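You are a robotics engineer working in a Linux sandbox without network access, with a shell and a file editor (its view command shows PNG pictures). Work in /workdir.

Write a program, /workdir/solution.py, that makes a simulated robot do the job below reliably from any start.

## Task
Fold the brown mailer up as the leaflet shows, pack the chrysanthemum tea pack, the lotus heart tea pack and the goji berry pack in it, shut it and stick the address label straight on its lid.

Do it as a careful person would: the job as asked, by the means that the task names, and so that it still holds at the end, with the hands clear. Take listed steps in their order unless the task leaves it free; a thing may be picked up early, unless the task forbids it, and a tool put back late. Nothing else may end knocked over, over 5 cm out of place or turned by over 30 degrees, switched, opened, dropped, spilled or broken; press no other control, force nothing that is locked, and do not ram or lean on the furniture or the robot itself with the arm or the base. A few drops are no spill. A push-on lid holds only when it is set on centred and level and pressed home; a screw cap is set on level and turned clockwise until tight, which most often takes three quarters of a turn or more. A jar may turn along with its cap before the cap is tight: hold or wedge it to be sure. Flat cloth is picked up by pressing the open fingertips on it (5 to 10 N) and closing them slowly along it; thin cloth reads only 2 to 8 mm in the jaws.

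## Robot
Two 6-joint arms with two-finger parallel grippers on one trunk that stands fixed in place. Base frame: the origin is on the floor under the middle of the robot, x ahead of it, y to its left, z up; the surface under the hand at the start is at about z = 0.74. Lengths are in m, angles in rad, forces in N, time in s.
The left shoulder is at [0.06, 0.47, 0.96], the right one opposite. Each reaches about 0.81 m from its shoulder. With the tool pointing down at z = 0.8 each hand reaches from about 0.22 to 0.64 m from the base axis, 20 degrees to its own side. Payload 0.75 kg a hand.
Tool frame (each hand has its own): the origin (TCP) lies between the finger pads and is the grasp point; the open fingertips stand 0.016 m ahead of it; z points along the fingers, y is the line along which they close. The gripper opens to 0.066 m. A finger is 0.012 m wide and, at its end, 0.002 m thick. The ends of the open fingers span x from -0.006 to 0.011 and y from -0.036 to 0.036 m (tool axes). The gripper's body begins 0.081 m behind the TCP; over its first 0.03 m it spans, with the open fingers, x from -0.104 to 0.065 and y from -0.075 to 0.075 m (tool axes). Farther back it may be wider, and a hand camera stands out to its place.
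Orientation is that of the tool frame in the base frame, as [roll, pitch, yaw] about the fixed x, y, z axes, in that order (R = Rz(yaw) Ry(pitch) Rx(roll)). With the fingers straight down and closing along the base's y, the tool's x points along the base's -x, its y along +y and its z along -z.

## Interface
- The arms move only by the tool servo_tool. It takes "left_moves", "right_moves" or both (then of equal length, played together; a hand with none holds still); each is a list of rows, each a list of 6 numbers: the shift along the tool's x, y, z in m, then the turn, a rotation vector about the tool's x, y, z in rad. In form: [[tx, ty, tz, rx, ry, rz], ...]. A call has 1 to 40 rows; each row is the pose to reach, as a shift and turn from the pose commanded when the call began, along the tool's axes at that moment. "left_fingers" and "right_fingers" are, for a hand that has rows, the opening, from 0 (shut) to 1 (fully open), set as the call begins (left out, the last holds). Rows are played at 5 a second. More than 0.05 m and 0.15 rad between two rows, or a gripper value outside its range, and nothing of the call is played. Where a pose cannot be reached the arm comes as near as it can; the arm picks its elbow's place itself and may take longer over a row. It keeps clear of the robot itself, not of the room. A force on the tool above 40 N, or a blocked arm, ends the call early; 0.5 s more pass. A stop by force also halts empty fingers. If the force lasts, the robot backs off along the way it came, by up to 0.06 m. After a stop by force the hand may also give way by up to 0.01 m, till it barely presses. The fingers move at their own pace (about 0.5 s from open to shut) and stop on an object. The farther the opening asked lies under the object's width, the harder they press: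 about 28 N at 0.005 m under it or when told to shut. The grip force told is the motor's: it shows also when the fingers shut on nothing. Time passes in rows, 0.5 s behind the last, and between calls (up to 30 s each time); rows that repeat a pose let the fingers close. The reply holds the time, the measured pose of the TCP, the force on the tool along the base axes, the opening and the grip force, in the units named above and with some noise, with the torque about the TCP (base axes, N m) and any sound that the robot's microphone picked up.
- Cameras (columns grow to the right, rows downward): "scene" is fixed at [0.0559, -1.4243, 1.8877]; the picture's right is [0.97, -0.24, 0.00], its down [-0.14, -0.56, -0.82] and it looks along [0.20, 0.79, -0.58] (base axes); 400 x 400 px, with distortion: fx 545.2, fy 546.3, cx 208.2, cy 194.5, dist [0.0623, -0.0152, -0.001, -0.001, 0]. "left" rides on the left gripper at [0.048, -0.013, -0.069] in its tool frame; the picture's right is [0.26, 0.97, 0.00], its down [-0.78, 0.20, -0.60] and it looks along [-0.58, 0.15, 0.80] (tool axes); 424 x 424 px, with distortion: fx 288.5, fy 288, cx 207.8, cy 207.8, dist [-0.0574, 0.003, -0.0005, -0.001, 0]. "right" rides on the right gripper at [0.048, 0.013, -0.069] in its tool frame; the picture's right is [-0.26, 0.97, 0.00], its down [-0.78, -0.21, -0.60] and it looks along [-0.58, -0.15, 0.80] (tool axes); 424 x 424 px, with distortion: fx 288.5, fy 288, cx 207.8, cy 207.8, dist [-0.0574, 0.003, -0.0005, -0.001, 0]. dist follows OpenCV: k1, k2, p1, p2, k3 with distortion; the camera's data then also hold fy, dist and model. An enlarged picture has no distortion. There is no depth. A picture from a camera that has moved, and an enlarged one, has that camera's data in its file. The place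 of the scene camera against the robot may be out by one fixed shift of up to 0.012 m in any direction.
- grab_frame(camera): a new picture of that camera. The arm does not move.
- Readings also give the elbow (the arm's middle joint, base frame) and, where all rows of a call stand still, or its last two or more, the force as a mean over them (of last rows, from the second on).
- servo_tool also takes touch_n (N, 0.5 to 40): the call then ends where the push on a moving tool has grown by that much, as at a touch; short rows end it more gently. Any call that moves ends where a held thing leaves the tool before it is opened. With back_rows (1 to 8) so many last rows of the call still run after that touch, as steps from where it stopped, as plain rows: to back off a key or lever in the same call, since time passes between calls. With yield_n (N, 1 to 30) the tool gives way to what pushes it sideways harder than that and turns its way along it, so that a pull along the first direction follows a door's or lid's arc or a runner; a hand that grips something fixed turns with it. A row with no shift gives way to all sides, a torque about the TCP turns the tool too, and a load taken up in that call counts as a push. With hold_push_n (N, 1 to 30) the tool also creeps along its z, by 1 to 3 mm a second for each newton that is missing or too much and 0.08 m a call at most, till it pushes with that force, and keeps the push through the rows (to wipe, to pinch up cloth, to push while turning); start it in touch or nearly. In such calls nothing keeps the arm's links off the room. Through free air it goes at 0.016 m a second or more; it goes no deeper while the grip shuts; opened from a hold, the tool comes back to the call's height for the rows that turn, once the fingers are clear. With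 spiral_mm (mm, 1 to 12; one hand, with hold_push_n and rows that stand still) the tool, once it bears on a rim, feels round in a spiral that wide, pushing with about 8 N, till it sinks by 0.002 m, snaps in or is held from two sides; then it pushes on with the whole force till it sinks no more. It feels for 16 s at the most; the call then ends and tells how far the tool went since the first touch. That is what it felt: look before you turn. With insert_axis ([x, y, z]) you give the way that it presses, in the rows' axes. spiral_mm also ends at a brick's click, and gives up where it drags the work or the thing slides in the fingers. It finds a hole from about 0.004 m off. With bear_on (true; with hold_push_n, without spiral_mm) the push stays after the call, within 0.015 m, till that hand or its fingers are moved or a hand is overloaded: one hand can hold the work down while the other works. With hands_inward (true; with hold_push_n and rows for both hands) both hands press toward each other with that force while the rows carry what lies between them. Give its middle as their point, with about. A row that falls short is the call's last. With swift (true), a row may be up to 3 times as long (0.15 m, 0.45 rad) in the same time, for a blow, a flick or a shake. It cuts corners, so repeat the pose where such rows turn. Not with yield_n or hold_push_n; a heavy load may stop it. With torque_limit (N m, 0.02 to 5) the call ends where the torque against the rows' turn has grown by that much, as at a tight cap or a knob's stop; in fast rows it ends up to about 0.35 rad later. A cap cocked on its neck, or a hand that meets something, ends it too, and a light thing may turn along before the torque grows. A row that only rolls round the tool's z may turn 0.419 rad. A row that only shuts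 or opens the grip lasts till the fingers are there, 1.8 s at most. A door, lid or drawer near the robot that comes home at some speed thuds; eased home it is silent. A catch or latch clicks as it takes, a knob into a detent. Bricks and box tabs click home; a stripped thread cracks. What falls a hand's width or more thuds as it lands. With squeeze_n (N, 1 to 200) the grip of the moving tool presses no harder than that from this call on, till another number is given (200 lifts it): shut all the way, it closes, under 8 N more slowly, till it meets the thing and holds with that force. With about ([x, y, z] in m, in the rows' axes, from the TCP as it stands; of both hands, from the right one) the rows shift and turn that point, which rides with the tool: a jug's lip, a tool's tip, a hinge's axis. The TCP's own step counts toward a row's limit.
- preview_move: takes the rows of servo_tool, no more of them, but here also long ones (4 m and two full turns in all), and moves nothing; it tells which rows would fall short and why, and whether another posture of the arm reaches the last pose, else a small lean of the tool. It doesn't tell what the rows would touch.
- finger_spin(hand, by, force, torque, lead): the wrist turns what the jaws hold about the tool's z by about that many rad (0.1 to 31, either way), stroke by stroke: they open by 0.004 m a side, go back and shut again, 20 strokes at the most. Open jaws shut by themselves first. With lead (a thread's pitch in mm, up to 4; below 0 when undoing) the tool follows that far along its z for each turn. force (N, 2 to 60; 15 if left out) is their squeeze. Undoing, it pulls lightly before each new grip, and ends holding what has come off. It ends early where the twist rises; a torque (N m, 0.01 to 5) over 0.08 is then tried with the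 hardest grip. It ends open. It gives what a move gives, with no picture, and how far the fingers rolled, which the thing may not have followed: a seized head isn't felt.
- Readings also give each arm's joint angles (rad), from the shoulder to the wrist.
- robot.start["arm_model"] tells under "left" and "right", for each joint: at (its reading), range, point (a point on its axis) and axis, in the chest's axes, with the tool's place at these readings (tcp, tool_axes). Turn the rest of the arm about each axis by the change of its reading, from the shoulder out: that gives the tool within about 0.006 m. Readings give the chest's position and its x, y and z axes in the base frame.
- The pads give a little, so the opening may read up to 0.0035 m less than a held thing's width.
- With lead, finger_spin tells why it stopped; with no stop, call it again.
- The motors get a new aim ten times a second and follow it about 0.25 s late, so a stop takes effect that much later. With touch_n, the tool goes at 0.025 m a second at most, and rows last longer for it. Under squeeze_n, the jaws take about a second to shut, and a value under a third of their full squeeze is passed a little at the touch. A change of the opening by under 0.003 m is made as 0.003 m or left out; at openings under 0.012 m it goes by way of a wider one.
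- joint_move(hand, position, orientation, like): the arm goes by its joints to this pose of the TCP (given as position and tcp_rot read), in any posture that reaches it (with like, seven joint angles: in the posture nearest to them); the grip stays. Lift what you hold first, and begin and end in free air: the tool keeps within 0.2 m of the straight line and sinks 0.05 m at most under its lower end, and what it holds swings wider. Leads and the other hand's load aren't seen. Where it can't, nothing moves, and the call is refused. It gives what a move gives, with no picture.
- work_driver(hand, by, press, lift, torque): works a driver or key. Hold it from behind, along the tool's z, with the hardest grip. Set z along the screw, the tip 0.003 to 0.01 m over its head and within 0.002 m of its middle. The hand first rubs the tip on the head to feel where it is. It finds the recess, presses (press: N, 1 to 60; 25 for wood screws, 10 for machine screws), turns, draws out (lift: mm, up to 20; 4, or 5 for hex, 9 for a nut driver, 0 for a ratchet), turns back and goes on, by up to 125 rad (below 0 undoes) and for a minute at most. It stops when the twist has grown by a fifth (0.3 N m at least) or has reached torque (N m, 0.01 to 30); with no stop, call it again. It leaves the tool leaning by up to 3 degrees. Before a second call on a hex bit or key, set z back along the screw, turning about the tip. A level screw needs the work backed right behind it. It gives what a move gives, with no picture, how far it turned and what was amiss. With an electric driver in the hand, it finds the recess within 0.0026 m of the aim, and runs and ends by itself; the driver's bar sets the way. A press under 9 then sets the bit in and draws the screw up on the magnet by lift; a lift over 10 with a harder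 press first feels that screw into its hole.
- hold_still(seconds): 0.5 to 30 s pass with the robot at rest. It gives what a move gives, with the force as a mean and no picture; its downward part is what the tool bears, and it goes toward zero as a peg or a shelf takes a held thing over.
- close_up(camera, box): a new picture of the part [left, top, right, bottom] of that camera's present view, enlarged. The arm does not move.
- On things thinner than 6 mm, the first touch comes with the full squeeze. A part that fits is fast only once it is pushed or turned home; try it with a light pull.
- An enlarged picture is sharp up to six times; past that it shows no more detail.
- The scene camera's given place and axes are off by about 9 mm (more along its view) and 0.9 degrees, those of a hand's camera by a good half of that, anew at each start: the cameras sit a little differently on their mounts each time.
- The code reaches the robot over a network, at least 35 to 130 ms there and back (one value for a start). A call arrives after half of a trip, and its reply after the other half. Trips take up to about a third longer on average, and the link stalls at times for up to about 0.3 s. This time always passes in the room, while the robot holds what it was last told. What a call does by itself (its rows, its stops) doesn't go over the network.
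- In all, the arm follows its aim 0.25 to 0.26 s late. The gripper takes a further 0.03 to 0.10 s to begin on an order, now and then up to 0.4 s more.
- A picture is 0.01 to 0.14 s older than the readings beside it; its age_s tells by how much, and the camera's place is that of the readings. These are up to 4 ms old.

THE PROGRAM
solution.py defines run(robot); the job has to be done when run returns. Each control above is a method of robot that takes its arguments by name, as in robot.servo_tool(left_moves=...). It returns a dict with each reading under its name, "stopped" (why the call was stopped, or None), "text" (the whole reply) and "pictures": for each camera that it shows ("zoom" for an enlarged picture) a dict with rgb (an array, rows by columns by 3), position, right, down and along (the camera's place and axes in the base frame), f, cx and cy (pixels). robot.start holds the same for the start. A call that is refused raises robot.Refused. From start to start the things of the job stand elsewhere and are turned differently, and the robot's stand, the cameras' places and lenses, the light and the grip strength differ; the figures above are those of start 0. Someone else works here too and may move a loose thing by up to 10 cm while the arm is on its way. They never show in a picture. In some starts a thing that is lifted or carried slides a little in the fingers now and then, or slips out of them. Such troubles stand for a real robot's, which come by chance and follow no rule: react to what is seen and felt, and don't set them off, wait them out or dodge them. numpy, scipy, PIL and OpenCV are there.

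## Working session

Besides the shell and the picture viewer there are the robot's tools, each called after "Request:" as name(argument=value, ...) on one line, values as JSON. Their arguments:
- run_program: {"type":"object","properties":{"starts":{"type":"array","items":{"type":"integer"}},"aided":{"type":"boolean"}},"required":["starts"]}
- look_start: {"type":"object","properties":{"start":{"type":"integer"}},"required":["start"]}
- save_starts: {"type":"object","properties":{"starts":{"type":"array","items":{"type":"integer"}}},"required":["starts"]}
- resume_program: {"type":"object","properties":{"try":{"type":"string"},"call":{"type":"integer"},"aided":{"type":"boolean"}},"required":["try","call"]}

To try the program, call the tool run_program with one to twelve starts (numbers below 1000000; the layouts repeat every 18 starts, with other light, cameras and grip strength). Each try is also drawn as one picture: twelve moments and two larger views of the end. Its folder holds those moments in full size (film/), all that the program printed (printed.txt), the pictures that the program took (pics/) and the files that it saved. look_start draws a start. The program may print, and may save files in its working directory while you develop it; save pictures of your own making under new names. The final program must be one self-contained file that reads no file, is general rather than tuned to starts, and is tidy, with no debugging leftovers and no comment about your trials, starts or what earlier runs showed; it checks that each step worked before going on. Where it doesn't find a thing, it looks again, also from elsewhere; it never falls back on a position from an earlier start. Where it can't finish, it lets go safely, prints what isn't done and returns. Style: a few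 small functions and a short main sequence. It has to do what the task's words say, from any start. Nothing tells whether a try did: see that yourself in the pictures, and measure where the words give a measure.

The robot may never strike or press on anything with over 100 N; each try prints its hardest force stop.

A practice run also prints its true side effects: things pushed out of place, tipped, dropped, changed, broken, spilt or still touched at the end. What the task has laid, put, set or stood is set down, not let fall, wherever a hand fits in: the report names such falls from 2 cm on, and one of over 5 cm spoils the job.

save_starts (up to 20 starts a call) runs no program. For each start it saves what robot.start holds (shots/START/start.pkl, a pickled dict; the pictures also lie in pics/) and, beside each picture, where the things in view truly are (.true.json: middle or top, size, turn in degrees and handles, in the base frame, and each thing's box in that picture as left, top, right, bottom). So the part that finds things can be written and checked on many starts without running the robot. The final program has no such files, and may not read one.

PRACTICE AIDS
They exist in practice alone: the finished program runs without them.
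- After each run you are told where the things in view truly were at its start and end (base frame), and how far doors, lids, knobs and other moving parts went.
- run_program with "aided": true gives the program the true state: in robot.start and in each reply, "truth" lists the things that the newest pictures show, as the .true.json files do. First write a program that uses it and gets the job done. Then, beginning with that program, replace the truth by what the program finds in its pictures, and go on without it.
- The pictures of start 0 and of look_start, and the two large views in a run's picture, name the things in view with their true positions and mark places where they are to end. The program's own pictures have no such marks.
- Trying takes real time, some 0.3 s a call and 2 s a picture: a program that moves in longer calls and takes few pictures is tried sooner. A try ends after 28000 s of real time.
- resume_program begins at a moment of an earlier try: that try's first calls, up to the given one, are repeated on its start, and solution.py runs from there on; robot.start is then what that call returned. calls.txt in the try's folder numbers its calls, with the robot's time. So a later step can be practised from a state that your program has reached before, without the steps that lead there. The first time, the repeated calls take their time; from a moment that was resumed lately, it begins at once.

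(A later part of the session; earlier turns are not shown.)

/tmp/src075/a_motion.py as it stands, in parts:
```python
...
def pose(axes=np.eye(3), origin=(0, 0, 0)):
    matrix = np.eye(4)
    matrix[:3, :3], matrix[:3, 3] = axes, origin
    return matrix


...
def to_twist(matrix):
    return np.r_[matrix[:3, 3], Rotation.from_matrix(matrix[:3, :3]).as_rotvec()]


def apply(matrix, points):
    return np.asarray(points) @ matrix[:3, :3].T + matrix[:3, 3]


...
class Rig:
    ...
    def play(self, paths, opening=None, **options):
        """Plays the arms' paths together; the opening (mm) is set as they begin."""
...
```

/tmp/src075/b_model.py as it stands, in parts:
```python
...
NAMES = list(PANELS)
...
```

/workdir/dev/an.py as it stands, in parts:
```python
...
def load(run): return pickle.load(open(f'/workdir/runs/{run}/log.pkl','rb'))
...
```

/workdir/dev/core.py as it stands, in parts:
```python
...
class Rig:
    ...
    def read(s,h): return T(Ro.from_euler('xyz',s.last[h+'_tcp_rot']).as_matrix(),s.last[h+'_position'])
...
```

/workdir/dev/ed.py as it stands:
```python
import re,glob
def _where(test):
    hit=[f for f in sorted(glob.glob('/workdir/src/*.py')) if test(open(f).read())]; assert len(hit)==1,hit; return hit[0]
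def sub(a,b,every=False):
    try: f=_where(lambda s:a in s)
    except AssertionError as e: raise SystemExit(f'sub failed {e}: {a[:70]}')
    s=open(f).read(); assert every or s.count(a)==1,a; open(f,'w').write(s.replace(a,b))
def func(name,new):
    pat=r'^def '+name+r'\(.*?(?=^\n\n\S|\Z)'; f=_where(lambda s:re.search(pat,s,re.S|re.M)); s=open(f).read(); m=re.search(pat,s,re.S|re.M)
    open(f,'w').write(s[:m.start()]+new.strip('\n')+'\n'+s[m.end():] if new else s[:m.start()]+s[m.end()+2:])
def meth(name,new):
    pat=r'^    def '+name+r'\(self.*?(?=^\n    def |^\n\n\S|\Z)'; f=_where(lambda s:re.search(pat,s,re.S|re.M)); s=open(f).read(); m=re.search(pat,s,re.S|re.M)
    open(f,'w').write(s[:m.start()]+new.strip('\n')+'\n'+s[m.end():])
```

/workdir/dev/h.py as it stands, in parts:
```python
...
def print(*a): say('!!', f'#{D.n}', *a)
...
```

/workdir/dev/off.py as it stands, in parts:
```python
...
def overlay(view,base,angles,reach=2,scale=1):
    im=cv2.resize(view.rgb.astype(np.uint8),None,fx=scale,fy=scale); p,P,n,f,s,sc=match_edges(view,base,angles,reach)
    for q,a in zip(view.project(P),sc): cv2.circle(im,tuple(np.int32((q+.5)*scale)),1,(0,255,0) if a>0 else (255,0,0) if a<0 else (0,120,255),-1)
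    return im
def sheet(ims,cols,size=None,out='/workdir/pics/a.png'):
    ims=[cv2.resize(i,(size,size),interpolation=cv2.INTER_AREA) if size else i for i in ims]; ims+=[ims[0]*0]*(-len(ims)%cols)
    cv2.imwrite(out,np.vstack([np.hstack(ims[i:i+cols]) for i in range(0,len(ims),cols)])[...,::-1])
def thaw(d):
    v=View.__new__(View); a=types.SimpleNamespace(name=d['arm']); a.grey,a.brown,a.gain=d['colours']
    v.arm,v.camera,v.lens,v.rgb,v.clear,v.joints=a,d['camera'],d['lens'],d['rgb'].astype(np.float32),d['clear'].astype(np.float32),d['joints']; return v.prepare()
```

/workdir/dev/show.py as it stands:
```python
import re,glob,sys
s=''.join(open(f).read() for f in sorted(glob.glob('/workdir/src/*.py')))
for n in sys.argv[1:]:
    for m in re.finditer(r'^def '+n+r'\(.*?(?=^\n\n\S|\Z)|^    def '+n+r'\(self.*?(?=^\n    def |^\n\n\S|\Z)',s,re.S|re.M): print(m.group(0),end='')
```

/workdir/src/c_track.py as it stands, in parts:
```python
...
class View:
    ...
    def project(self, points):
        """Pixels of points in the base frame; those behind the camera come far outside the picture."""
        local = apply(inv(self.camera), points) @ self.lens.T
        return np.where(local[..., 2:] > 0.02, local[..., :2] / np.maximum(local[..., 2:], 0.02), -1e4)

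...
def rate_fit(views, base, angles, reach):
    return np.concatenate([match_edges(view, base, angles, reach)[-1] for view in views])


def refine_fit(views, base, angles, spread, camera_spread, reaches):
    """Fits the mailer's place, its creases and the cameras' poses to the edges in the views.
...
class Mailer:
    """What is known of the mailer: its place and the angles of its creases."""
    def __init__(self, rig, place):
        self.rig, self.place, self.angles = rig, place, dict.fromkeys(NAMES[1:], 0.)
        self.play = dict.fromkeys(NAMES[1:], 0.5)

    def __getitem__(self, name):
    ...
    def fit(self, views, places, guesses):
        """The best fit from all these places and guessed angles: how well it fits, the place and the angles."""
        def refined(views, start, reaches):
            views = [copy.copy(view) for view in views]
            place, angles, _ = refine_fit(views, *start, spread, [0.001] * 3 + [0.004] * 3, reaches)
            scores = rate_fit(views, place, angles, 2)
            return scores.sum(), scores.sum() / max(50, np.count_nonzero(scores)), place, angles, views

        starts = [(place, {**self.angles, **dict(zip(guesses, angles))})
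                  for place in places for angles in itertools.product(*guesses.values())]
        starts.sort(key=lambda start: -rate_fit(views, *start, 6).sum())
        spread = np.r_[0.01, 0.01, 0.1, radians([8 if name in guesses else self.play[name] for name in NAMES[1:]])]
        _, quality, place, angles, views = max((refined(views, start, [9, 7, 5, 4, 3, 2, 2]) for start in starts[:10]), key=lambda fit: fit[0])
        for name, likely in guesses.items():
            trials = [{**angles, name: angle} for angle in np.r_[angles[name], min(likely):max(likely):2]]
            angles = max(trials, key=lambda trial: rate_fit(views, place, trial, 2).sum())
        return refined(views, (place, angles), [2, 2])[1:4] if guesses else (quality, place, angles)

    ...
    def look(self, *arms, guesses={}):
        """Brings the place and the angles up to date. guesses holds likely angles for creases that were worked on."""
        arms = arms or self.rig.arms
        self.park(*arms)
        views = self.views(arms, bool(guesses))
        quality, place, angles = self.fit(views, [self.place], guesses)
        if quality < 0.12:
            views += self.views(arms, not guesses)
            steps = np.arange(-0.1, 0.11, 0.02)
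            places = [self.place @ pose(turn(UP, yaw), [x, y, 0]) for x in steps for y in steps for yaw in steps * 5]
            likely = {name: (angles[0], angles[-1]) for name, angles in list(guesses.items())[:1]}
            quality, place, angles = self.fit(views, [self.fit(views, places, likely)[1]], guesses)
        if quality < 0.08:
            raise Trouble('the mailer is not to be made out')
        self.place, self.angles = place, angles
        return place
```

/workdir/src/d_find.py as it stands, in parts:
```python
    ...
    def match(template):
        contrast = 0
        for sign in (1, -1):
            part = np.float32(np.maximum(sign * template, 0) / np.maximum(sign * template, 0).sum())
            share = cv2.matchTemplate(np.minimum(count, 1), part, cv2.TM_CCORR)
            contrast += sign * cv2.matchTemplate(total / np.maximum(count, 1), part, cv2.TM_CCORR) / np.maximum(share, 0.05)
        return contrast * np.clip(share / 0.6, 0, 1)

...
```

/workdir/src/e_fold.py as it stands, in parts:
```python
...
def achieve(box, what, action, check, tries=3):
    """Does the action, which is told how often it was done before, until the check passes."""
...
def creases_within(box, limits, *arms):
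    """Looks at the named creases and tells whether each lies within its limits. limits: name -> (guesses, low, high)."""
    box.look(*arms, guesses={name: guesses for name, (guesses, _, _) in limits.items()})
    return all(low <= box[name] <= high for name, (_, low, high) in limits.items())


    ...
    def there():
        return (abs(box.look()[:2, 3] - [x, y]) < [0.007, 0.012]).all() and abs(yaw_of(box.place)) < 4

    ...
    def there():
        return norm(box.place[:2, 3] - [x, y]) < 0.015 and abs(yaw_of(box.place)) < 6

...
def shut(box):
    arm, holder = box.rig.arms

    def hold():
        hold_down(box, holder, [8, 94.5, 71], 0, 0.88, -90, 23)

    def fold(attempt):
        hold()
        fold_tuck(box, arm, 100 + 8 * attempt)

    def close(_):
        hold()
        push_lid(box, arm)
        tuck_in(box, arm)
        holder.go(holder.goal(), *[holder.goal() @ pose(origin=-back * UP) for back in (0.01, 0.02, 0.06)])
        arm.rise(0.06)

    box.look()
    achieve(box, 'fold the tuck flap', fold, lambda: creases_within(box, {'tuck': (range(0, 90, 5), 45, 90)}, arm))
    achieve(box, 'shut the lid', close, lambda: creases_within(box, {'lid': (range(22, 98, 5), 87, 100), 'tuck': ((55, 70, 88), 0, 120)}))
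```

```bash
cd /workdir; python3 dev/show.py push_lid tuck_in hold_down creases_within; awk '$1>=565 && $1<=660' runs/077_start211/trace.txt | grep -vE 'park|views' | cut -c1-130 | sed 's/ *\]/]/g; s/\[ */[/g' | head -70; echo;  awk '$1>=578 && $1<=598' runs/077_start216/trace.txt | grep -vE 'park|views' | cut -c1-130; grep -E 'fold_wing<fold' runs/077_start114/trace.txt | grep -oE '[LR]W=[0-9]+' | tr '\n' ' '
```

```text
def push_lid(box, arm):
    """Pushes the lid forward far enough for it to stay leaning over the box."""
    def finger(angle, z):
        return arm.at(box.place, spot({'back': 90, 'lid': angle}, 'lid', 219, 10, z), np.interp(angle, [0, 60], [0.5, 0.1]), 0.55, -90)

    arm.fly(arm.at(box.place, [60, 180, 220], 0.2, 0.55, -90), shifted(finger(0, -30), arm.way_in(box.place, [0, 0.1, 0.02])), opening=0)
    arm.go(finger(0, -20))
    arm.go(*[finger(angle, -1) for angle in (0, 15, 30, 45, 57)], step=0.012)
    box.rig.wait(3)
    arm.go(finger(40, -5), finger(25, -15), arm.at(box.place, [13, 0, 190], 0, 0.3, -90))
def tuck_in(box, arm):
    """Comes down with open jaws astride the lid's front crease: one finger steers the flap, the other lowers the lid."""
    def jaws(u, z):
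        return arm.at(box.place, [u + 33, 0, z], 0, 0.3, -90)

    forward = box.place[:3, 0]
    arm.go(jaws(-54, 185), opening=FULL_OPENING)
    arm.go(*[(jaws(u, z), push * forward) for u, z, push in ((-56, 150, 0), (-61, 120, 0), (-55, 102, 2), (-42, 95, 5), (-44, 85, 4),
                                                             (-49, 78, 2), (-70, 78, 0), (-95, 74, 0), (-97, 67, 0))], step=0.008)
    arm.bear(15)
    box.rig.wait(5)
def hold_down(box, arm, place, lean_u, lean_v, azimuth, force, opening=0):
    """Holds the mailer down with the fingertips, on a flat panel or on a wall's top, unless the hand does so already."""
    on_wall = place[2] > 20

    def goal():
        return arm.at(box.place, place, lean_u, lean_v, azimuth)

    def holds():
        tip = apply(inv(box.place) @ arm.actual(), TIP) * [1000, 1000 * arm.side, 1000]
        return arm.push.any() and (abs(tip - place) < [14, 6 if on_wall else 14, 8]).all()

    for _ in range(3):
        if holds():
            return
        if arm.push.any():
            arm.rise(0.06)
        box.fly_in(arm, shifted(goal(), arm.way_in(box.place, [-0.1, lean_v * on_wall, 1]) * (0.11 - place[2] / 1000)), opening)
        if on_wall:
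            arm.go(shifted(goal(), 0.012 * UP))
            box.sight(arm)
            land_exactly(arm, goal())
            arm.bear(force)
        else:
            arm.touch_down(goal(), force)
        box.look(arm.other)
    if not holds():
        raise Trouble('the mailer could not be held down')
def creases_within(box, limits, *arms):
    """Looks at the named creases and tells whether each lies within its limits. limits: name -> (guesses, low, high)."""
    box.look(*arms, guesses={name: guesses for name, (guesses, _, _) in limits.items()})
    return all(low <= box[name] <= high for name, (_, low, high) in limits.items())
565 push_lid<close l[91 112 180] F[-8 5 -1] w0 box[1 -1 0]
566 push_lid<close l[81 12 158] F[-9 7 -1] w0 box[1 -1 0]
567 push_lid<close l[-15 10 123] F[7 -6 0] w0 box[1 -1 0] lid=53
568 wait<push_lid r[9 -92 70] F[-1 1 22] w0 box[1 -1 0]
569 push_lid<close l[12 0 190] F[0 0 -3] w0 box[1 -1 0] back=91 lid=29
570 tuck_in<close l[-22 0 185] F[4 -5 -1] w66 box[1 -1 0]
571 tuck_in<close l[-59 -1 70] F[3 0 5] w66 box[-7 -1 4] lid=87 tuck=92
572 bear<tuck_in l[-61 0 65] F[4 -3 8] w66 box[-7 -1 4] lid=91 tuck=88
573 bear<tuck_in l[-61 1 65] F[3 0 11] w66 box[-7 -1 4]
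574 bear<tuck_in l[-61 1 65] F[4 -3 17] w66 box[-7 -1 4]
575 wait<tuck_in l[-61 1 64] F[3 -1 14] w66 r[8 -92 70] F[0 2 21] w0 box[-7 -1 4]
576 close<achieve r[9 -131 117] F[3 3 -2] w0 box[-7 -1 4]
577 rise<close l[-65 0 126] F[-1 1 -3] w66 box[-9 0 4]
585 fly_in<hold_down r[1 -130 110] F[-4 -2 1] w0 box[-0 -0 -0]
586 hold_down<hold r[7 -94 83] F[-2 -4 2] w0 box[-0 -0 -0]
589 touch_down<land_exactly r[7 -93 83] F[-4 -2 0] w0 box[-2 1 -0]
590 touch_down<land_exactly r[8 -95 70] F[-3 -3 2] w0 box[-2 1 -0]
591 bear<touch_down r[8 -95 68] F[-1 -1 3] w0 box[-2 1 -0]
592 bear<hold_down r[8 -96 68] F[-1 -3 18] w0 box[-2 1 -0]
593 bear<hold_down r[8 -96 68] F[1 1 18] w0 box[-2 1 -0]
594 bear<hold_down r[8 -95 68] F[-1 2 18] w0 box[-2 1 -0]
595 bear<hold_down r[8 -96 68] F[0 0 27] w0 box[-2 1 -0]
596 bear<hold_down r[8 -96 67] F[-1 -1 20] w0 box[-2 1 -0]
599 push_lid<close l[90 113 180] F[-7 3 -1] w0 box[-0 -1 0]
600 push_lid<close l[81 11 160] F[-7 5 -1] w0 box[-0 -1 0]
601 push_lid<close l[-19 10 121] F[5 -5 -1] w0 box[-0 -1 0]
602 wait<push_lid r[10 -97 67] F[-2 0 20] w0 box[-0 -1 0]
603 push_lid<close l[12 0 190] F[0 0 -2] w0 box[-0 -1 0]
604 tuck_in<close l[-20 -1 184] F[3 -7 0] w66 box[-0 -1 0]
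605 tuck_in<close l[-64 0 66] F[1 -2 2] w66 box[-0 -1 0]
606 bear<tuck_in l[-64 0 64] F[1 0 11] w66 box[-0 -1 0]
607 bear<tuck_in l[-64 1 64] F[1 -2 12] w66 box[-0 -1 0]
608 wait<tuck_in l[-64 1 64] F[0 -1 15] w66 r[10 -98 67] F[0 0 19] w0 box[-0 -1 0]
609 close<achieve r[11 -134 118] F[5 4 -2] w0 box[-0 -1 0]
610 rise<close l[-65 -1 126] F[1 0 -3] w66 box[-1 1 -1]
618 fly_in<hold_down r[3 -129 110] F[-4 -4 2] w0 box[-1 1 -1]
619 hold_down<hold r[7 -95 83] F[-4 -4 1] w0 box[-1 1 -1]
622 touch_down<land_exactly r[5 -94 82] F[-4 -3 2] w0 box[-1 1 -1]
623 touch_down<land_exactly r[8 -95 70] F[-2 -1 2] w0 box[-1 1 -1]
624 bear<touch_down r[7 -97 68] F[-2 0 3] w0 box[-1 1 -1]
625 bear<touch_down r[7 -97 67] F[-4 -1 7] w0 box[-1 1 -1]
626 touch_down<land_exactly r[8 -92 82] F[0 0 -3] w0 box[-1 1 -1]
627 touch_down<land_exactly r[8 -91 72] F[0 -1 1] w0 box[-1 1 -1]
628 bear<touch_down r[8 -91 71] F[0 1 7] w0 box[-1 1 -1]
629 touch_down<land_exactly r[8 -96 82] F[4 4 -4] w0 box[-1 1 -1]
630 touch_down<land_exactly r[8 -97 70] F[0 0 2] w0 box[-1 1 -1]
631 bear<touch_down r[7 -98 67] F[0 0 2] w0 box[-1 1 -1]
632 bear<touch_down r[7 -98 66] F[0 0 6] w0 box[-1 1 -1]
633 touch_down<land_exactly r[9 -93 81] F[0 0 -4] w0 box[-1 1 -1]
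634 touch_down<land_exactly r[11 -91 72] F[2 1 2] w0 box[-1 1 -1]
635 bear<touch_down r[10 -91 71] F[2 3 8] w0 box[-1 2 -1]
636 bear<hold_down r[10 -91 71] F[4 3 13] w0 box[-1 1 -1]
637 bear<hold_down r[10 -92 70] F[3 2 23] w0 box[-1 1 -1] tilt1
640 push_lid<close l[91 109 179] F[-6 4 -1] w0 box[-1 1 -1] tilt1
641 push_lid<close l[81 10 159] F[-7 6 -1] w0 box[-1 1 -1] tilt1
642 push_lid<close l[-19 10 121] F[4 -5 -2] w0 box[-1 1 -1] tilt1
643 wait<push_lid r[11 -93 70] F[2 2 20] w0 box[-2 1 -1] tilt1
644 push_lid<close l[13 1 190] F[0 0 -3] w0 box[-2 0 -1] tilt1
645 tuck_in<close l[-20 1 186] F[5 -6 1] w66 box[-2 0 -1] tilt1
646 tuck_in<close l[-65 0 67] F[1 -1 2] w66 box[-2 0 -1]
647 bear<tuck_in l[-66 1 64] F[-2 2 10] w66 box[-2 0 -1]
648 bear<tuck_in l[-65 1 64] F[0 -1 13] w66 box[-2 0 -1]
649 wait<tuck_in l[-66 1 64] F[-1 1 17] w66 r[11 -94 69] F[3 3 20] w0 box[-2 0 -1]
650 close<achieve r[12 -130 116] F[4 4 -4] w0 box[-2 0 -1]
651 rise<close l[-66 -1 126] F[-1 0 -2] w66 box[-3 2 -1]

578 wait<shut r[ 6 -93 69] F[ 0 1 19] w0 box[-2 3 0]
579 push_lid<close l[ 91 113 179] F[-8 4 -1] w0 box[-2 3 0]
580 push_lid<close l[ 81 12 160] F[-8 6 -1] w0 box[-2 3 0]
581 push_lid<close l[-14 9 125] F[ 6 -4 1] w0 box[-2 3 0] lid=52
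582 wait<push_lid r[ 6 -93 69] F[ 0 1 19] w0 box[-2 3 0]
583 push_lid<close l[ 14 -1 190] F[ 0 1 -3] w0 box[-2 3 0] back=91 lid=29
584 tuck_in<close l[-18 -2 185] F[ 6 -7 0] w66 box[-2 3 0]
585 tuck_in<close l[-58 -2 73] F[ 2 -2 5] w66 box[-10 3 4] lid=86 tuck=93
586 bear<tuck_in l[-61 -1 67] F[ 3 -2 6] w66 box[-10 3 4] lid=91 tuck=88
587 bear<tuck_in l[-61 -1 67] F[ 3 -1 13] w66 box[-10 3 4]
588 wait<tuck_in l[-61 -1 66] F[ 2 -1 15] w66 r[ 6 -95 66] F[ 0 -1 18] w0 box[-10 3 4]
589 close<achieve r[ 9 -130 117] F[ 5 4 -4] w0 box[-10 3 4]
590 rise<close l[-65 0 126] F[ 0 0 -4] w66 box[-11 4 4]
598 fly_in<hold_down r[ 2 -128 112] F[-4 -3 2] w0 box[-2 2 0]
LW=129 LW=132 LW=157 LW=152 RW=0 RW=129 RW=134 RW=158 RW=154 RW=90 RW=130 RW=138 RW=163 RW=160 RW=95 
```

```bash
cd /workdir; cat > /tmp/t.py <<'E'
import sys; sys.path.insert(0,'dev')
from off import *
ims=[]
for p in ('runs/077_start211/look_0584.pkl','runs/077_start216/look_0597.pkl'):
    d=pickle.load(open(p,'rb')); vs=[thaw(v) for v in d['views']]; pl,an=d['fit']
    print({k:round(x,1) for k,x in an.items()}, d['play'])
    for lid in (80,83,85,87,89,91,93):
        o=[]
        vv=[copy.copy(v) for v in vs]
        spread=np.r_[0.01,0.01,0.1,radians([0.01 if n=='lid' else d['play'][n] for n in NAMES[1:]])]
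        p2,a2,_=refine_fit(vv,pl,{**an,'lid':lid},spread,[0.001]*3+[0.004]*3,[4,3,2,2])
        print(lid,[round(rate_fit([v],p2,a2,2).sum(),1) for v in vv],round(rate_fit(vv,p2,a2,2).sum(),1),'back %.1f'%a2['back'])
    for v in vs:
        im=overlay(v,pl,an,scale=2); c=np.int32(v.project(apply(pl,[0,0,.05]))*2); im=np.pad(im,((250,250),(250,250),(0,0))); ims.append(im[c[1]+20:c[1]+480,c[0]+20:c[0]+480])
sheet(ims,4,400)
E
python3 /tmp/t.py
```

```text
{'front': np.float64(88.6), 'back': np.float64(91.7), 'lid': np.float64(84.8), 'tuck': np.float64(87.0), 'left front ear': np.float64(90.0), 'left back ear': np.float64(90.0), 'left wing': np.float64(91.3), 'left outer': np.float64(89.5), 'left top': np.float64(92.0), 'left inner': np.float64(87.0), 'right front ear': np.float64(90.0), 'right back ear': np.float64(89.9), 'right wing': np.float64(89.0), 'right outer': np.float64(89.7), 'right top': np.float64(92.1), 'right inner': np.float64(87.0)} {'front': 0.5, 'back': 2, 'lid': 1, 'tuck': 0.5, 'left front ear': 0.3, 'left back ear': 0.3, 'left wing': 2, 'left outer': 0.3, 'left top': 0.3, 'left inner': 0.3, 'right front ear': 0.3, 'right back ear': 0.3, 'right wing': 2, 'right outer': 0.3, 'right top': 0.3, 'right inner': 0.3}
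80 [np.float64(96.6), np.float64(105.4), np.float64(98.7), np.float64(109.0)] 409.7 back 91.8
83 [np.float64(115.2), np.float64(119.0), np.float64(104.6), np.float64(113.8)] 452.7 back 91.7
85 [np.float64(122.7), np.float64(122.0), np.float64(106.6), np.float64(114.7)] 466.0 back 91.6
87 [np.float64(121.0), np.float64(115.7), np.float64(109.8), np.float64(117.6)] 464.0 back 91.4
89 [np.float64(120.7), np.float64(114.1), np.float64(112.2), np.float64(114.8)] 461.8 back 91.8
91 [np.float64(123.5), np.float64(115.1), np.float64(113.0), np.float64(115.0)] 466.6 back 91.4
93 [np.float64(112.6), np.float64(110.9), np.float64(114.2), np.float64(114.8)] 452.5 back 91.6
{'front': np.float64(88.6), 'back': np.float64(91.4), 'lid': np.float64(85.3), 'tuck': np.float64(86.6), 'left front ear': np.float64(90.0), 'left back ear': np.float64(90.0), 'left wing': np.float64(91.6), 'left outer': np.float64(89.6), 'left top': np.float64(92.1), 'left inner': np.float64(87.0), 'right front ear': np.float64(90.0), 'right back ear': np.float64(90.0), 'right wing': np.float64(90.1), 'right outer': np.float64(89.1), 'right top': np.float64(92.0), 'right inner': np.float64(87.0)} {'front': 0.5, 'back': 2, 'lid': 1, 'tuck': 0.5, 'left front ear': 0.3, 'left back ear': 0.3, 'left wing': 2, 'left outer': 0.3, 'left top': 0.3, 'left inner': 0.3, 'right front ear': 0.3, 'right back ear': 0.3, 'right wing': 2, 'right outer': 0.3, 'right top': 0.3, 'right inner': 0.3}
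80 [np.float64(88.1), np.float64(90.3), np.float64(81.9), np.float64(98.8)] 359.0 back 91.6
83 [np.float64(102.6), np.float64(102.4), np.float64(87.2), np.float64(103.4)] 395.6 back 91.5
85 [np.float64(108.2), np.float64(105.8), np.float64(88.0), np.float64(106.4)] 408.4 back 91.5
87 [np.float64(105.1), np.float64(100.8), np.float64(91.4), np.float64(108.4)] 405.8 back 91.4
89 [np.float64(106.4), np.float64(100.9), np.float64(92.4), np.float64(111.4)] 411.0 back 91.5
91 [np.float64(108.6), np.float64(101.4), np.float64(92.7), np.float64(106.7)] 409.4 back 91.5
93 [np.float64(104.5), np.float64(98.8), np.float64(91.4), np.float64(106.1)] 400.8 back 91.5
```

View /workdir/pics/a.png

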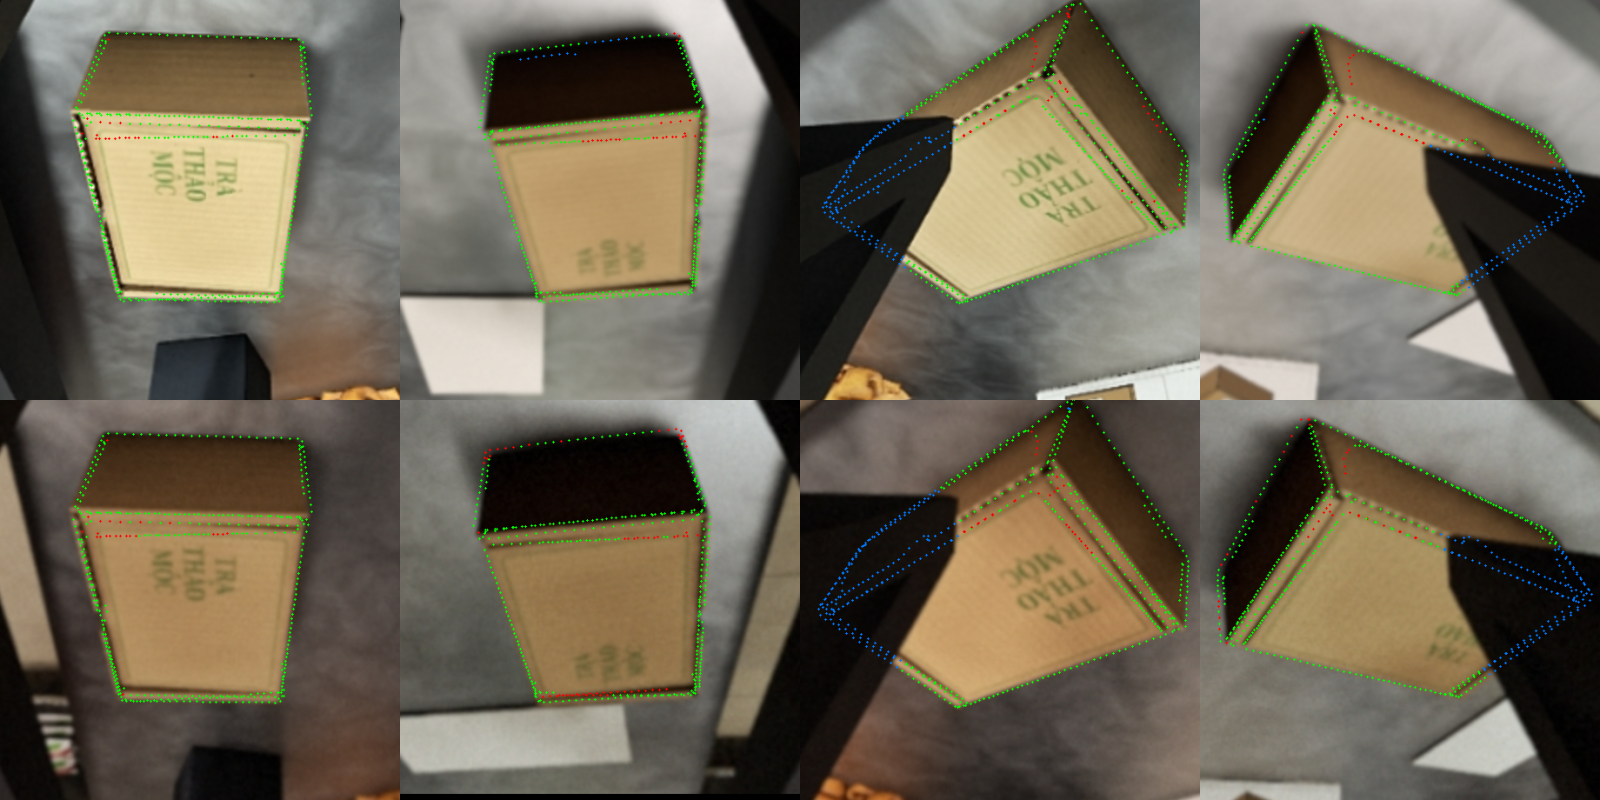

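```bash
cd /workdir; cat > /tmp/t.py <<'E'
import sys; sys.path.insert(0,'dev')
from off import *
import re,os
from multiprocessing import Pool
cv2.setNumThreads(1)
fs=[]
for lg in sorted(glob.glob('runs/0[67]*/log.txt')):
    for l in open(lg):
        m=re.match(r'  #(\d+) q.* lid=(\d+)(?:/(\d+))? tuck=',l)
        if m and int(m[2])>60:
            p=os.path.dirname(lg)+'/look_%04d.pkl'%int(m[1])
            if os.path.exists(p) and (lg[5:8]>='076' or int(m[2])<88): fs.append((p,m[2],m[3]))
def job(a):
    p=a[0]
    try:
        d=pickle.load(open(p,'rb')); vs=[thaw(v) for v in d['views']]; pl,an=d['fit']
    except Exception as e: return None
    out=[]
    for lid in (76,79,82,85,88,90,91.5):
        vv=[copy.copy(v) for v in vs]
        spread=np.r_[0.01,0.01,0.1,radians([0.01 if n=='lid' else d['play'][n] for n in NAMES[1:]])]
        p2,a2,_=refine_fit(vv,pl,{**an,'lid':lid},spread,[0.001]*3+[0.004]*3,[4,3,2,2])
        out.append(rate_fit(vv,p2,a2,2).sum())
    tr=[re.findall(r'lid=(-?\d+)',l) for l in open(os.path.dirname(p)+'/trace.txt') if int(l.split()[0])<=int(p[-8:-4])]
    return a,[t for t in tr if t][-1],np.array(out)/max(out)
with Pool(2) as pool:
    for r in pool.map(job,fs):
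        if r: print(r[0][0][5:].replace('_start',' ').replace('/look_',' ')[:-4],r[0][1],'true',r[1][0],r[2])
E
python3 /tmp/t.py
```

```text
073 22 0582 85 true 86 [0.7  0.79 0.88 1.   0.94 0.87 0.87]
073 23 0580 78 true 78 [0.95 1.   0.92 0.73 0.72 0.74 0.74]
073 24 0584 80 true 80 [0.85 0.99 1.   0.89 0.77 0.79 0.77]
074 19 0659 84 true 91 [0.78 0.81 0.87 0.91 0.9  0.9  1.  ]
074 34 0582 86 true 91 [0.74 0.8  0.87 0.91 0.89 0.89 1.  ]
075 108 0584 79 true 80 [0.88 1.   0.97 0.76 0.71 0.74 0.71]
075 108 0612 78 true 80 [0.9  1.   0.94 0.71 0.69 0.73 0.69]
075 108 0645 79 true 80 [0.97 1.   0.97 0.83 0.84 0.85 0.79]
075 109 0666 85 true 91 [0.72 0.78 0.84 0.89 0.89 1.   0.98]
075 119 0586 85 true 91 [0.77 0.85 0.94 0.98 0.98 1.   1.  ]
075 123 0580 80 true 80 [0.83 0.96 1.   0.84 0.74 0.73 0.71]
075 123 0612 85 true 91 [0.79 0.88 0.93 0.98 0.97 1.   0.99]
075 124 0586 80 true 80 [0.91 1.   1.   0.79 0.74 0.78 0.8 ]
076 108 0594 90 true 91 [0.75 0.79 0.89 0.97 0.97 1.   1.  ]
076 114 0638 91 true 91 [0.67 0.77 0.89 0.99 0.97 1.   1.  ]
076 122 0594 90 true 90 [0.72 0.84 0.93 0.99 0.97 1.   1.  ]
076 123 0590 90 true 91 [0.78 0.83 0.92 0.99 0.97 1.   1.  ]
076 124 0596 90 true 91 [0.78 0.85 0.91 0.97 0.94 1.   0.99]
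076 200 0574 90 true 91 [0.68 0.75 0.87 0.96 0.97 1.   0.99]
076 201 0580 90 true 91 [0.78 0.86 0.92 0.98 0.97 1.   1.  ]
076 202 0579 90 true 91 [0.8  0.86 0.91 0.98 0.94 1.   1.  ]
076 203 0591 90 true 91 [0.78 0.85 0.92 0.99 0.97 1.   0.99]
076 205 0594 90 true 91 [0.72 0.82 0.9  0.98 0.95 1.   1.  ]
076 207 0614 91 true 91 [0.7  0.77 0.89 0.98 0.97 1.   1.  ]
076 209 0596 90 true 91 [0.81 0.87 0.92 0.98 0.96 1.   1.  ]
077 114 0684 91 true 91 [0.73 0.77 0.89 0.99 0.97 1.   1.  ]
077 204 0601 90 true 91 [0.69 0.76 0.87 0.96 0.94 0.99 1.  ]
077 205 0600 91 true 91 [0.76 0.84 0.91 0.98 0.95 1.   1.  ]
077 206 0612 90 true 91 [0.8  0.85 0.91 0.96 0.95 1.   0.99]
077 208 0603 90 true 91 [0.66 0.76 0.88 0.97 0.96 1.   1.  ]
077 210 0599 89 true 91 [0.82 0.86 0.92 0.97 0.99 1.   0.98]
077 211 0584 85 true 91 [0.76 0.85 0.94 1.   0.97 0.99 1.  ]
077 211 0617 85 true 91 [0.81 0.89 0.94 0.99 0.97 0.99 1.  ]
077 211 0658 90 true 91 [0.78 0.88 0.93 0.98 0.97 1.   1.  ]
077 212 0614 90 true 91 [0.7  0.73 0.87 0.98 0.98 1.   1.  ]
077 213 0586 90 true 91 [0.82 0.87 0.93 0.98 0.96 1.   1.  ]
077 214 0585 91 true 91 [0.69 0.71 0.78 0.9  0.89 0.89 1.  ]
077 215 0597 90 true 91 [0.75 0.8  0.9  0.96 0.93 1.   1.  ]
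077 216 0597 85 true 91 [0.8  0.85 0.93 1.   0.97 0.99 1.  ]
077 216 0633 90 true 91 [0.81 0.87 0.91 0.97 0.96 1.   0.99]
```

```bash
cd /workdir; cat dev/refit.py; grep -n 'look(' src/*.py | grep -E '= *box.look|return box.look|\(box.look' 
```

```text
"""re-runs Mailer.fit on the logged looks with guesses; prints outliers and error statistics"""
exec(open('/workdir/dev/off.py').read())
import collections,os
cv2.setNumThreads(1)
def one(p):
    L=pickle.load(open(p,'rb'))
    if not L['guesses']: return []
    b=Mailer(None,L['place']); b.angles,b.play=L['angles'],L['play']; t=time.process_time()
    q,B,A=b.fit([thaw(v) for v in L['views']],[b.place],L['guesses']); t=time.process_time()-t
    return [(p.split('start')[1].replace('/look_','#')[:-4],n.replace('left ','').replace('right ',''),L['true'][1].get(n),L['fit'][1][n],A[n],q,t) for n in L['guesses']]
if __name__=='__main__':
    from multiprocessing import Pool
    F=[p for r in sys.argv[1].split(',') for p in sorted(glob.glob(f'/workdir/runs/{r}_start*/look_*.pkl'))]
    R=[r for rs in Pool(os.cpu_count()).map(one,F,8) for r in rs]; pickle.dump(R,open('/tmp/refit.pkl','wb'))
    E=collections.defaultdict(list)
    for w,n,t,o,a,q,c in R:
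        if t is not None: E[n].append((o-t,a-t))
    for n,e in E.items(): e=np.array(e); print(n,len(e),'old rms %.1f >4:%d'%(np.sqrt((e[:,0]**2).mean()),(abs(e[:,0])>4).sum()),'new rms %.1f >4:%d'%(np.sqrt((e[:,1]**2).mean()),(abs(e[:,1])>4).sum()),end=' | ')
    print('\ncpu max',max(r[-1] for r in R)); print(' '.join(f'{w} {n} {t if t is None else round(t)}:{o:.0f}>{a:.0f};' for w,n,t,o,a,q,c in R if abs(o-a)>3 and n not in('top','inner')))
src/e_fold.py:111:        return (abs(box.look()[:2, 3] - [x, y]) < [0.007, 0.012]).all() and abs(yaw_of(box.place)) < 4
```

```bash
cd /workdir; cp -r src /tmp/src077; cat > /tmp/e.py <<'E'
from ed import *
sub("""        _, quality, place, angles, views = max((refined(views, start, [9, 7, 5, 4, 3, 2, 2]) for start in starts[:10]), key=lambda fit: fit[0])
""","""        fits = [refined(views, start, [9, 7, 5, 4, 3, 2, 2]) for start in starts[:10]]
        place, angles = max(fits, key=lambda fit: fit[0])[2:4]
        fits += [refined(views, (place @ pose(origin=shift * V), angles), [5, 4, 3, 2, 2]) for shift in (-0.004, 0.004)]
        _, quality, place, angles, views = max(fits, key=lambda fit: fit[0])
""")
E
PYTHONPATH=$PYTHONPATH:dev python3 /tmp/e.py; cat > /tmp/t.py <<'E'
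exec(open('/workdir/dev/off.py').read())
cv2.setNumThreads(1)
def one(p):
    L=pickle.load(open(p,'rb'))
    if L['true'][0] is None: return None
    b=Mailer(None,L['place']); b.angles,b.play=L['angles'],L['play']
    q,B,A=b.fit([thaw(v) for v in L['views']],[b.place],L['guesses']); T=inv(L['true'][0])
    f=lambda X:to_twist(T@X)[[0,1,5]]*[1000,1000,57.3]
    return p.split('start')[1].replace('/look_','#')[:-4],f(L['fit'][0]),f(B),[(n,L['true'][1].get(n),L['fit'][1][n],A[n]) for n in L['guesses']]
from multiprocessing import Pool
F=sorted(glob.glob('/workdir/runs/077_start*/look_*.pkl')+glob.glob('/workdir/runs/076_start207/look_*.pkl')+glob.glob('/workdir/runs/076_start114/look_*.pkl'))
R=[r for r in Pool(2).map(one,F,8) if r]
a=np.array([r[1] for r in R]); b=np.array([r[2] for r in R]); print(len(R),np.sqrt((a**2).mean(0)),np.sqrt((b**2).mean(0)),(abs(a)>3).sum(0),(abs(b)>3).sum(0))
for r in R:
    if abs(r[1]-r[2]).max()>1.5 or any(abs(x[2]-x[3])>2 for x in r[3]): print(r[0],r[1].round(1),r[2].round(1),[(n,t and round(t),round(o),round(x)) for n,t,o,x in r[3]])
E
time python3 /tmp/t.py
```

```text
531 [0.97 1.39 0.43] [0.97 1.2  0.43] [ 0 29  0] [ 1 17  0]
114#0518 [ 1.5  4.8 -0.2] [ 1.3  2.3 -0.2] []
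114#0550 [ 1.4  4.7 -0.1] [1.3 1.4 0. ] []
114#0574 [ 1.7  4.7 -0.2] [ 1.7  2.  -0.1] []
207#0501 [-0.   5.2  0.1] [-0.2  3.2  0.1] []
207#0531 [-0.1  5.6  0.1] [-0.2  3.9  0.1] []
207#0559 [0.1 5.2 0.1] [-0.2  2.4  0.1] []
207#0593 [ 0.9  0.  -0.2] [ 0.9 -1.7 -0.4] [('tuck', 56, 56, 55)]
207#0614 [ 2.   0.3 -0.7] [ 2.4  2.8 -0.7] [('lid', None, 91, 90), ('tuck', None, 85, 86)]
114#0664 [-0.3 -1.3 -0.9] [-0.2  0.2 -0.9] [('tuck', 55, 56, 56)]
204#0454 [-0.   2.1 -0.2] [-0.1 -1.2  0. ] [('right wing', None, 88, 91)]
204#0484 [ 0.9  3.2 -0.4] [ 0.5 -0.9 -0.3] []
204#0513 [ 0.4  3.2 -0.2] [-0.1 -0.8 -0.2] []
204#0537 [ 0.8  2.6 -0.3] [ 0.3 -1.4 -0.2] []
206#0455 [-0.3  1.8 -0.4] [-0.6 -1.1 -0.3] [('right wing', None, 88, 90)]
206#0489 [-0.   1.7 -0.5] [-0.3 -1.6 -0.5] []
206#0523 [-0.   1.2 -0.5] [-0.2 -1.9 -0.4] []
206#0550 [ 0.2  1.1 -0.4] [-0.1 -2.1 -0.4] []
208#0523 [-0.3  3.5  0.2] [-0.7 -1.5  0.3] []
208#0550 [-0.6  2.5  0.1] [-0.9 -1.9  0.2] []
210#0465 [ 0.1  1.6 -0.5] [-0.1 -1.5 -0.4] [('right wing', None, 89, 92)]
210#0488 [ 0.7  2.6 -0.8] [ 0.4 -1.3 -0.7] []
210#0517 [ 1.1  3.2 -0.2] [ 0.6 -0.9  0. ] []
210#0542 [ 0.7  3.5 -0.1] [ 0.3 -0.7  0.1] []
210#0552 [ 1.2  0.8 -0.3] [ 0.7 -1.1 -0.1] []
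211#0448 [-0.3  2.5  1.3] [-0.1 -0.2  1.2] [('right wing', None, 89, 91)]
211#0472 [0.  3.5 0.7] [-0.2 -0.6  0.8] []
211#0503 [0.1 2.8 0.7] [-0.1 -1.1  0.8] []
211#0527 [0.2 3.4 0.7] [ 0.1 -0.6  0.8] []
211#0617 [ 0.6 -0.8  0.9] [ 0.8 -0.2  0.9] [('lid', None, 85, 91), ('tuck', None, 86, 85)]
211#0658 [0.8 0.  0.7] [1.2 1.5 0.6] [('lid', None, 90, 90), ('tuck', None, 85, 85)]
212#0486 [0.4 3.  0.3] [-0.  -1.1  0.4] []
212#0593 [ 0.8 -2.2  0.3] [1.  0.4 0.4] [('tuck', 55, 55, 55)]
212#0614 [ 1.  -1.1  0.4] [1.3 1.3 0.4] [('lid', None, 90, 90), ('tuck', None, 86, 86)]
213#0451 [ 0.4  1.4 -0.1] [ 0.5 -1.3 -0.1] [('right wing', None, 88, 90)]
213#0474 [ 0.8  1.9 -0.4] [ 0.3 -1.3 -0.3] []
213#0503 [ 0.7  2.2 -0.3] [ 0.4 -1.1 -0.2] []
213#0528 [ 0.5  2.2 -0.2] [ 0.1 -0.8 -0.1] []
213#0586 [ 1.  -0.7 -0.3] [ 1.3  1.3 -0.4] [('lid', None, 90, 90), ('tuck', None, 85, 85)]
214#0452 [0.4 2.2 0.2] [ 0.3 -1.2  0.3] [('right wing', None, 88, 91)]
214#0476 [ 0.4  1.3 -0. ] [ 0.1 -2.5  0. ] []
214#0505 [ 0.7  1.6 -0.1] [ 0.4 -2.3  0. ] []
214#0529 [ 0.8  1.7 -0.1] [ 0.5 -2.2  0. ] []
215#0452 [-0.   1.7  0.2] [-0.4 -1.6  0.2] [('right wing', None, 87, 90)]
215#0479 [ 0.7  2.3 -0.1] [ 0.3 -2.1  0. ] []
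215#0514 [ 0.6  1.6 -0.1] [ 0.1 -2.8 -0. ] []
215#0542 [0.4 2.5 0. ] [-0.2 -1.9  0.1] []
216#0597 [ 1.9 -2.2 -0.3] [ 2.3 -0.2 -0.3] [('lid', None, 85, 90), ('tuck', None, 87, 86)]
216#0614 [ 2.8 -2.6 -0.2] [ 2.5 -0.1 -0. ] []
real	3m43.186s
user	7m15.655s
sys	0m2.818s
```

```bash
cd /workdir; cat > /tmp/e.py <<'E'
from ed import *
sub("""        self.play = dict.fromkeys(NAMES[1:], 0.5)
""","""        self.play, self.last_views = dict.fromkeys(NAMES[1:], 0.5), []
""")
sub("""        self.place, self.angles = place, angles
        return place
""","""        self.place, self.angles, self.last_views = place, angles, views
        return place

    def looks_like(self, angles):
        \"\"\"Whether these angles fit the pictures of the last look about as well as the angles found there.\"\"\"
        other = copy.copy(self)
        other.angles = {**self.angles, **angles}
        found, wanted = (mailer.fit(self.last_views, [self.place], {})[0] for mailer in (self, other))
        return wanted > 0.93 * found
""")
sub("""    box.look()
    achieve(box, 'fold the tuck flap'""","""    def closed():
        box.look(guesses={'lid': range(22, 98, 5), 'tuck': (55, 70, 88)})
        return box.looks_like({'lid': 91, 'tuck': 87})

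    box.look()
    achieve(box, 'fold the tuck flap'""")
sub("""lambda: creases_within(box, {'lid': (range(22, 98, 5), 87, 100), 'tuck': ((55, 70, 88), 0, 120)}))""","closed)")
E
PYTHONPATH=$PYTHONPATH:dev python3 /tmp/e.py; cat > /tmp/t.py <<'E'
import sys; sys.path.insert(0,'dev')
from off import *
import re,os
from multiprocessing import Pool
cv2.setNumThreads(1)
fs=[]
for lg in sorted(glob.glob('runs/0[67]*/log.txt')):
    for l in open(lg):
        m=re.match(r'  #(\d+) q.* lid=(\d+)(?:/(\d+))? tuck=',l)
        if m:
            p=os.path.dirname(lg)+'/look_%04d.pkl'%int(m[1])
            if os.path.exists(p) and (lg[5:8]>='076' or int(m[2])<88): fs.append((p,m[2],m[3]))
def job(a):
    p=a[0]
    try:
        L=pickle.load(open(p,'rb')); vs=[thaw(v) for v in L['views']]
    except Exception as e: return None
    b=Mailer(None,L['place']); b.angles,b.play=L['angles'],L['play']
    q,b.place,b.angles=b.fit(vs,[b.place],{'lid': range(22, 98, 5), 'tuck': (55, 70, 88)}); b.last_views=vs
    o=copy.copy(b); o.angles={**b.angles,'lid':91,'tuck':87}
    r=o.fit(vs,[b.place],{})[0]/b.fit(vs,[b.place],{})[0]
    tr=[re.findall(r'lid=(-?\d+)',l) for l in open(os.path.dirname(p)+'/trace.txt') if int(l.split()[0])<=int(p[-8:-4])]
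    return p[5:].replace('_start',' ').replace('/look_',' ')[:-4],[t for t in tr if t][-1][0],round(b['lid']),round(r,3),b.looks_like({'lid':91,'tuck':87})
with Pool(2) as pool: print(*[r for r in pool.map(job,fs) if r],sep='\n')
E
python3 /tmp/t.py | sed 's/np.float64//; s/np.//' | tr -d "'()" | paste - - -
```

```text
068 5 0701, 12, 92, 0.981, False_	068 5 0729, 25, 27, 0.349, False_	068 5 0760, 30, 32, 0.355, False_
073 22 0582, 86, 86, 0.917, False_	073 23 0580, 78, 78, 0.828, False_	073 24 0584, 80, 80, 0.84, False_
073 31 0242, 1, 92, 0.98, True_	074 19 0659, 91, 91, 0.875, False_	074 34 0582, 91, 90, 0.978, True_
075 108 0584, 80, 79, 0.798, False_	075 108 0612, 80, 79, 0.781, False_	075 108 0645, 80, 79, 3.409, False_
075 109 0666, 91, 91, 0.982, True_	075 119 0586, 91, 90, 0.988, True_	075 122 0577, 48, 47, 0.69, False_
075 123 0580, 80, 81, 0.806, False_	075 123 0612, 91, 90, 0.994, True_	075 124 0586, 80, 80, 0.827, False_
076 108 0594, 91, 90, 0.999, True_	076 114 0638, 91, 90, 1.003, True_	076 122 0594, 90, 90, 1.012, True_
076 123 0590, 91, 90, 1.004, True_	076 124 0596, 91, 90, 0.999, True_	076 200 0574, 91, 90, 1.001, True_
076 201 0580, 91, 90, 0.999, True_	076 202 0579, 91, 90, 0.998, True_	076 203 0591, 91, 90, 0.999, True_
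076 205 0594, 91, 90, 0.999, True_	076 207 0614, 91, 90, 0.997, True_	076 209 0596, 91, 90, 0.999, True_
077 114 0684, 91, 91, 1.002, True_	077 204 0601, 91, 90, 0.996, True_	077 205 0600, 91, 90, 0.991, True_
077 206 0612, 91, 90, 1.003, True_	077 208 0603, 91, 90, 0.996, True_	077 210 0599, 91, 89, 1.018, True_
077 211 0584, 91, 85, 1.071, True_	077 211 0617, 91, 91, 0.994, True_	077 211 0658, 91, 90, 1.007, True_
077 212 0614, 91, 90, 0.996, True_	077 213 0586, 91, 90, 0.998, True_	077 214 0585, 91, 91, 0.996, True_
077 215 0597, 91, 90, 0.999, True_	077 216 0597, 91, 90, 1.0, True_	077 216 0633, 91, 90, 0.999, True_
```

```bash
cd /workdir; cat > /tmp/t.py <<'E'
import sys; sys.path.insert(0,'dev')
from off import *
for p in ('runs/075_start108/look_0645.pkl','runs/068_start5/look_0701.pkl','runs/074_start19/look_0659.pkl'):
    L=pickle.load(open(p,'rb')); vs=[thaw(v) for v in L['views']]
    b=Mailer(None,L['place']); b.angles,b.play=L['angles'],L['play']
    q,b.place,b.angles=b.fit(vs,[b.place],{'lid': range(22, 98, 5), 'tuck': (55, 70, 88)}); b.last_views=vs
    o=copy.copy(b); o.angles={**b.angles,'lid':91,'tuck':87}
    print(p,len(vs),q,b['lid'],b['tuck'],b.play['lid'])
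    for m in (o,b,b,o,b,o):
        r=m.fit(vs,[b.place],{}); print('   %.4f lid %.1f'%(r[0],r[2]['lid']),to_twist(inv(b.place)@r[1])[:2]*1000)
E
python3 /tmp/t.py
```

```text
runs/075_start108/look_0645.pkl 6 -0.023152414363078383 78.82583068049709 59.055655377319866 1
   -0.0714 lid 90.1 [-2.8   0.29]
   -0.0209 lid 79.1 [-0.35 -0.19]
   -0.0209 lid 79.1 [-0.35 -0.19]
   -0.0714 lid 90.1 [-2.8   0.29]
   -0.0209 lid 79.1 [-0.35 -0.19]
   -0.0714 lid 90.1 [-2.8   0.29]
runs/068_start5/look_0701.pkl 6 -0.19439487973918507 91.57730361248169 80.44547423026933 1
   -0.1889 lid 91.1 [-2.97  1.8 ]
   -0.1926 lid 92.1 [-0.85 -1.11]
   -0.1926 lid 92.1 [-0.85 -1.11]
   -0.1889 lid 91.1 [-2.97  1.8 ]
   -0.1926 lid 92.1 [-0.85 -1.11]
   -0.1889 lid 91.1 [-2.97  1.8 ]
runs/074_start19/look_0659.pkl 4 0.2590387761621412 91.12224869756666 85.02196804144904 1
   0.2319 lid 89.5 [-0.39 -0.15]
   0.2650 lid 90.4 [-0.11  3.25]
   0.2650 lid 90.4 [-0.11  3.25]
   0.2319 lid 89.5 [-0.39 -0.15]
   0.2650 lid 90.4 [-0.11  3.25]
   0.2319 lid 89.5 [-0.39 -0.15]
```

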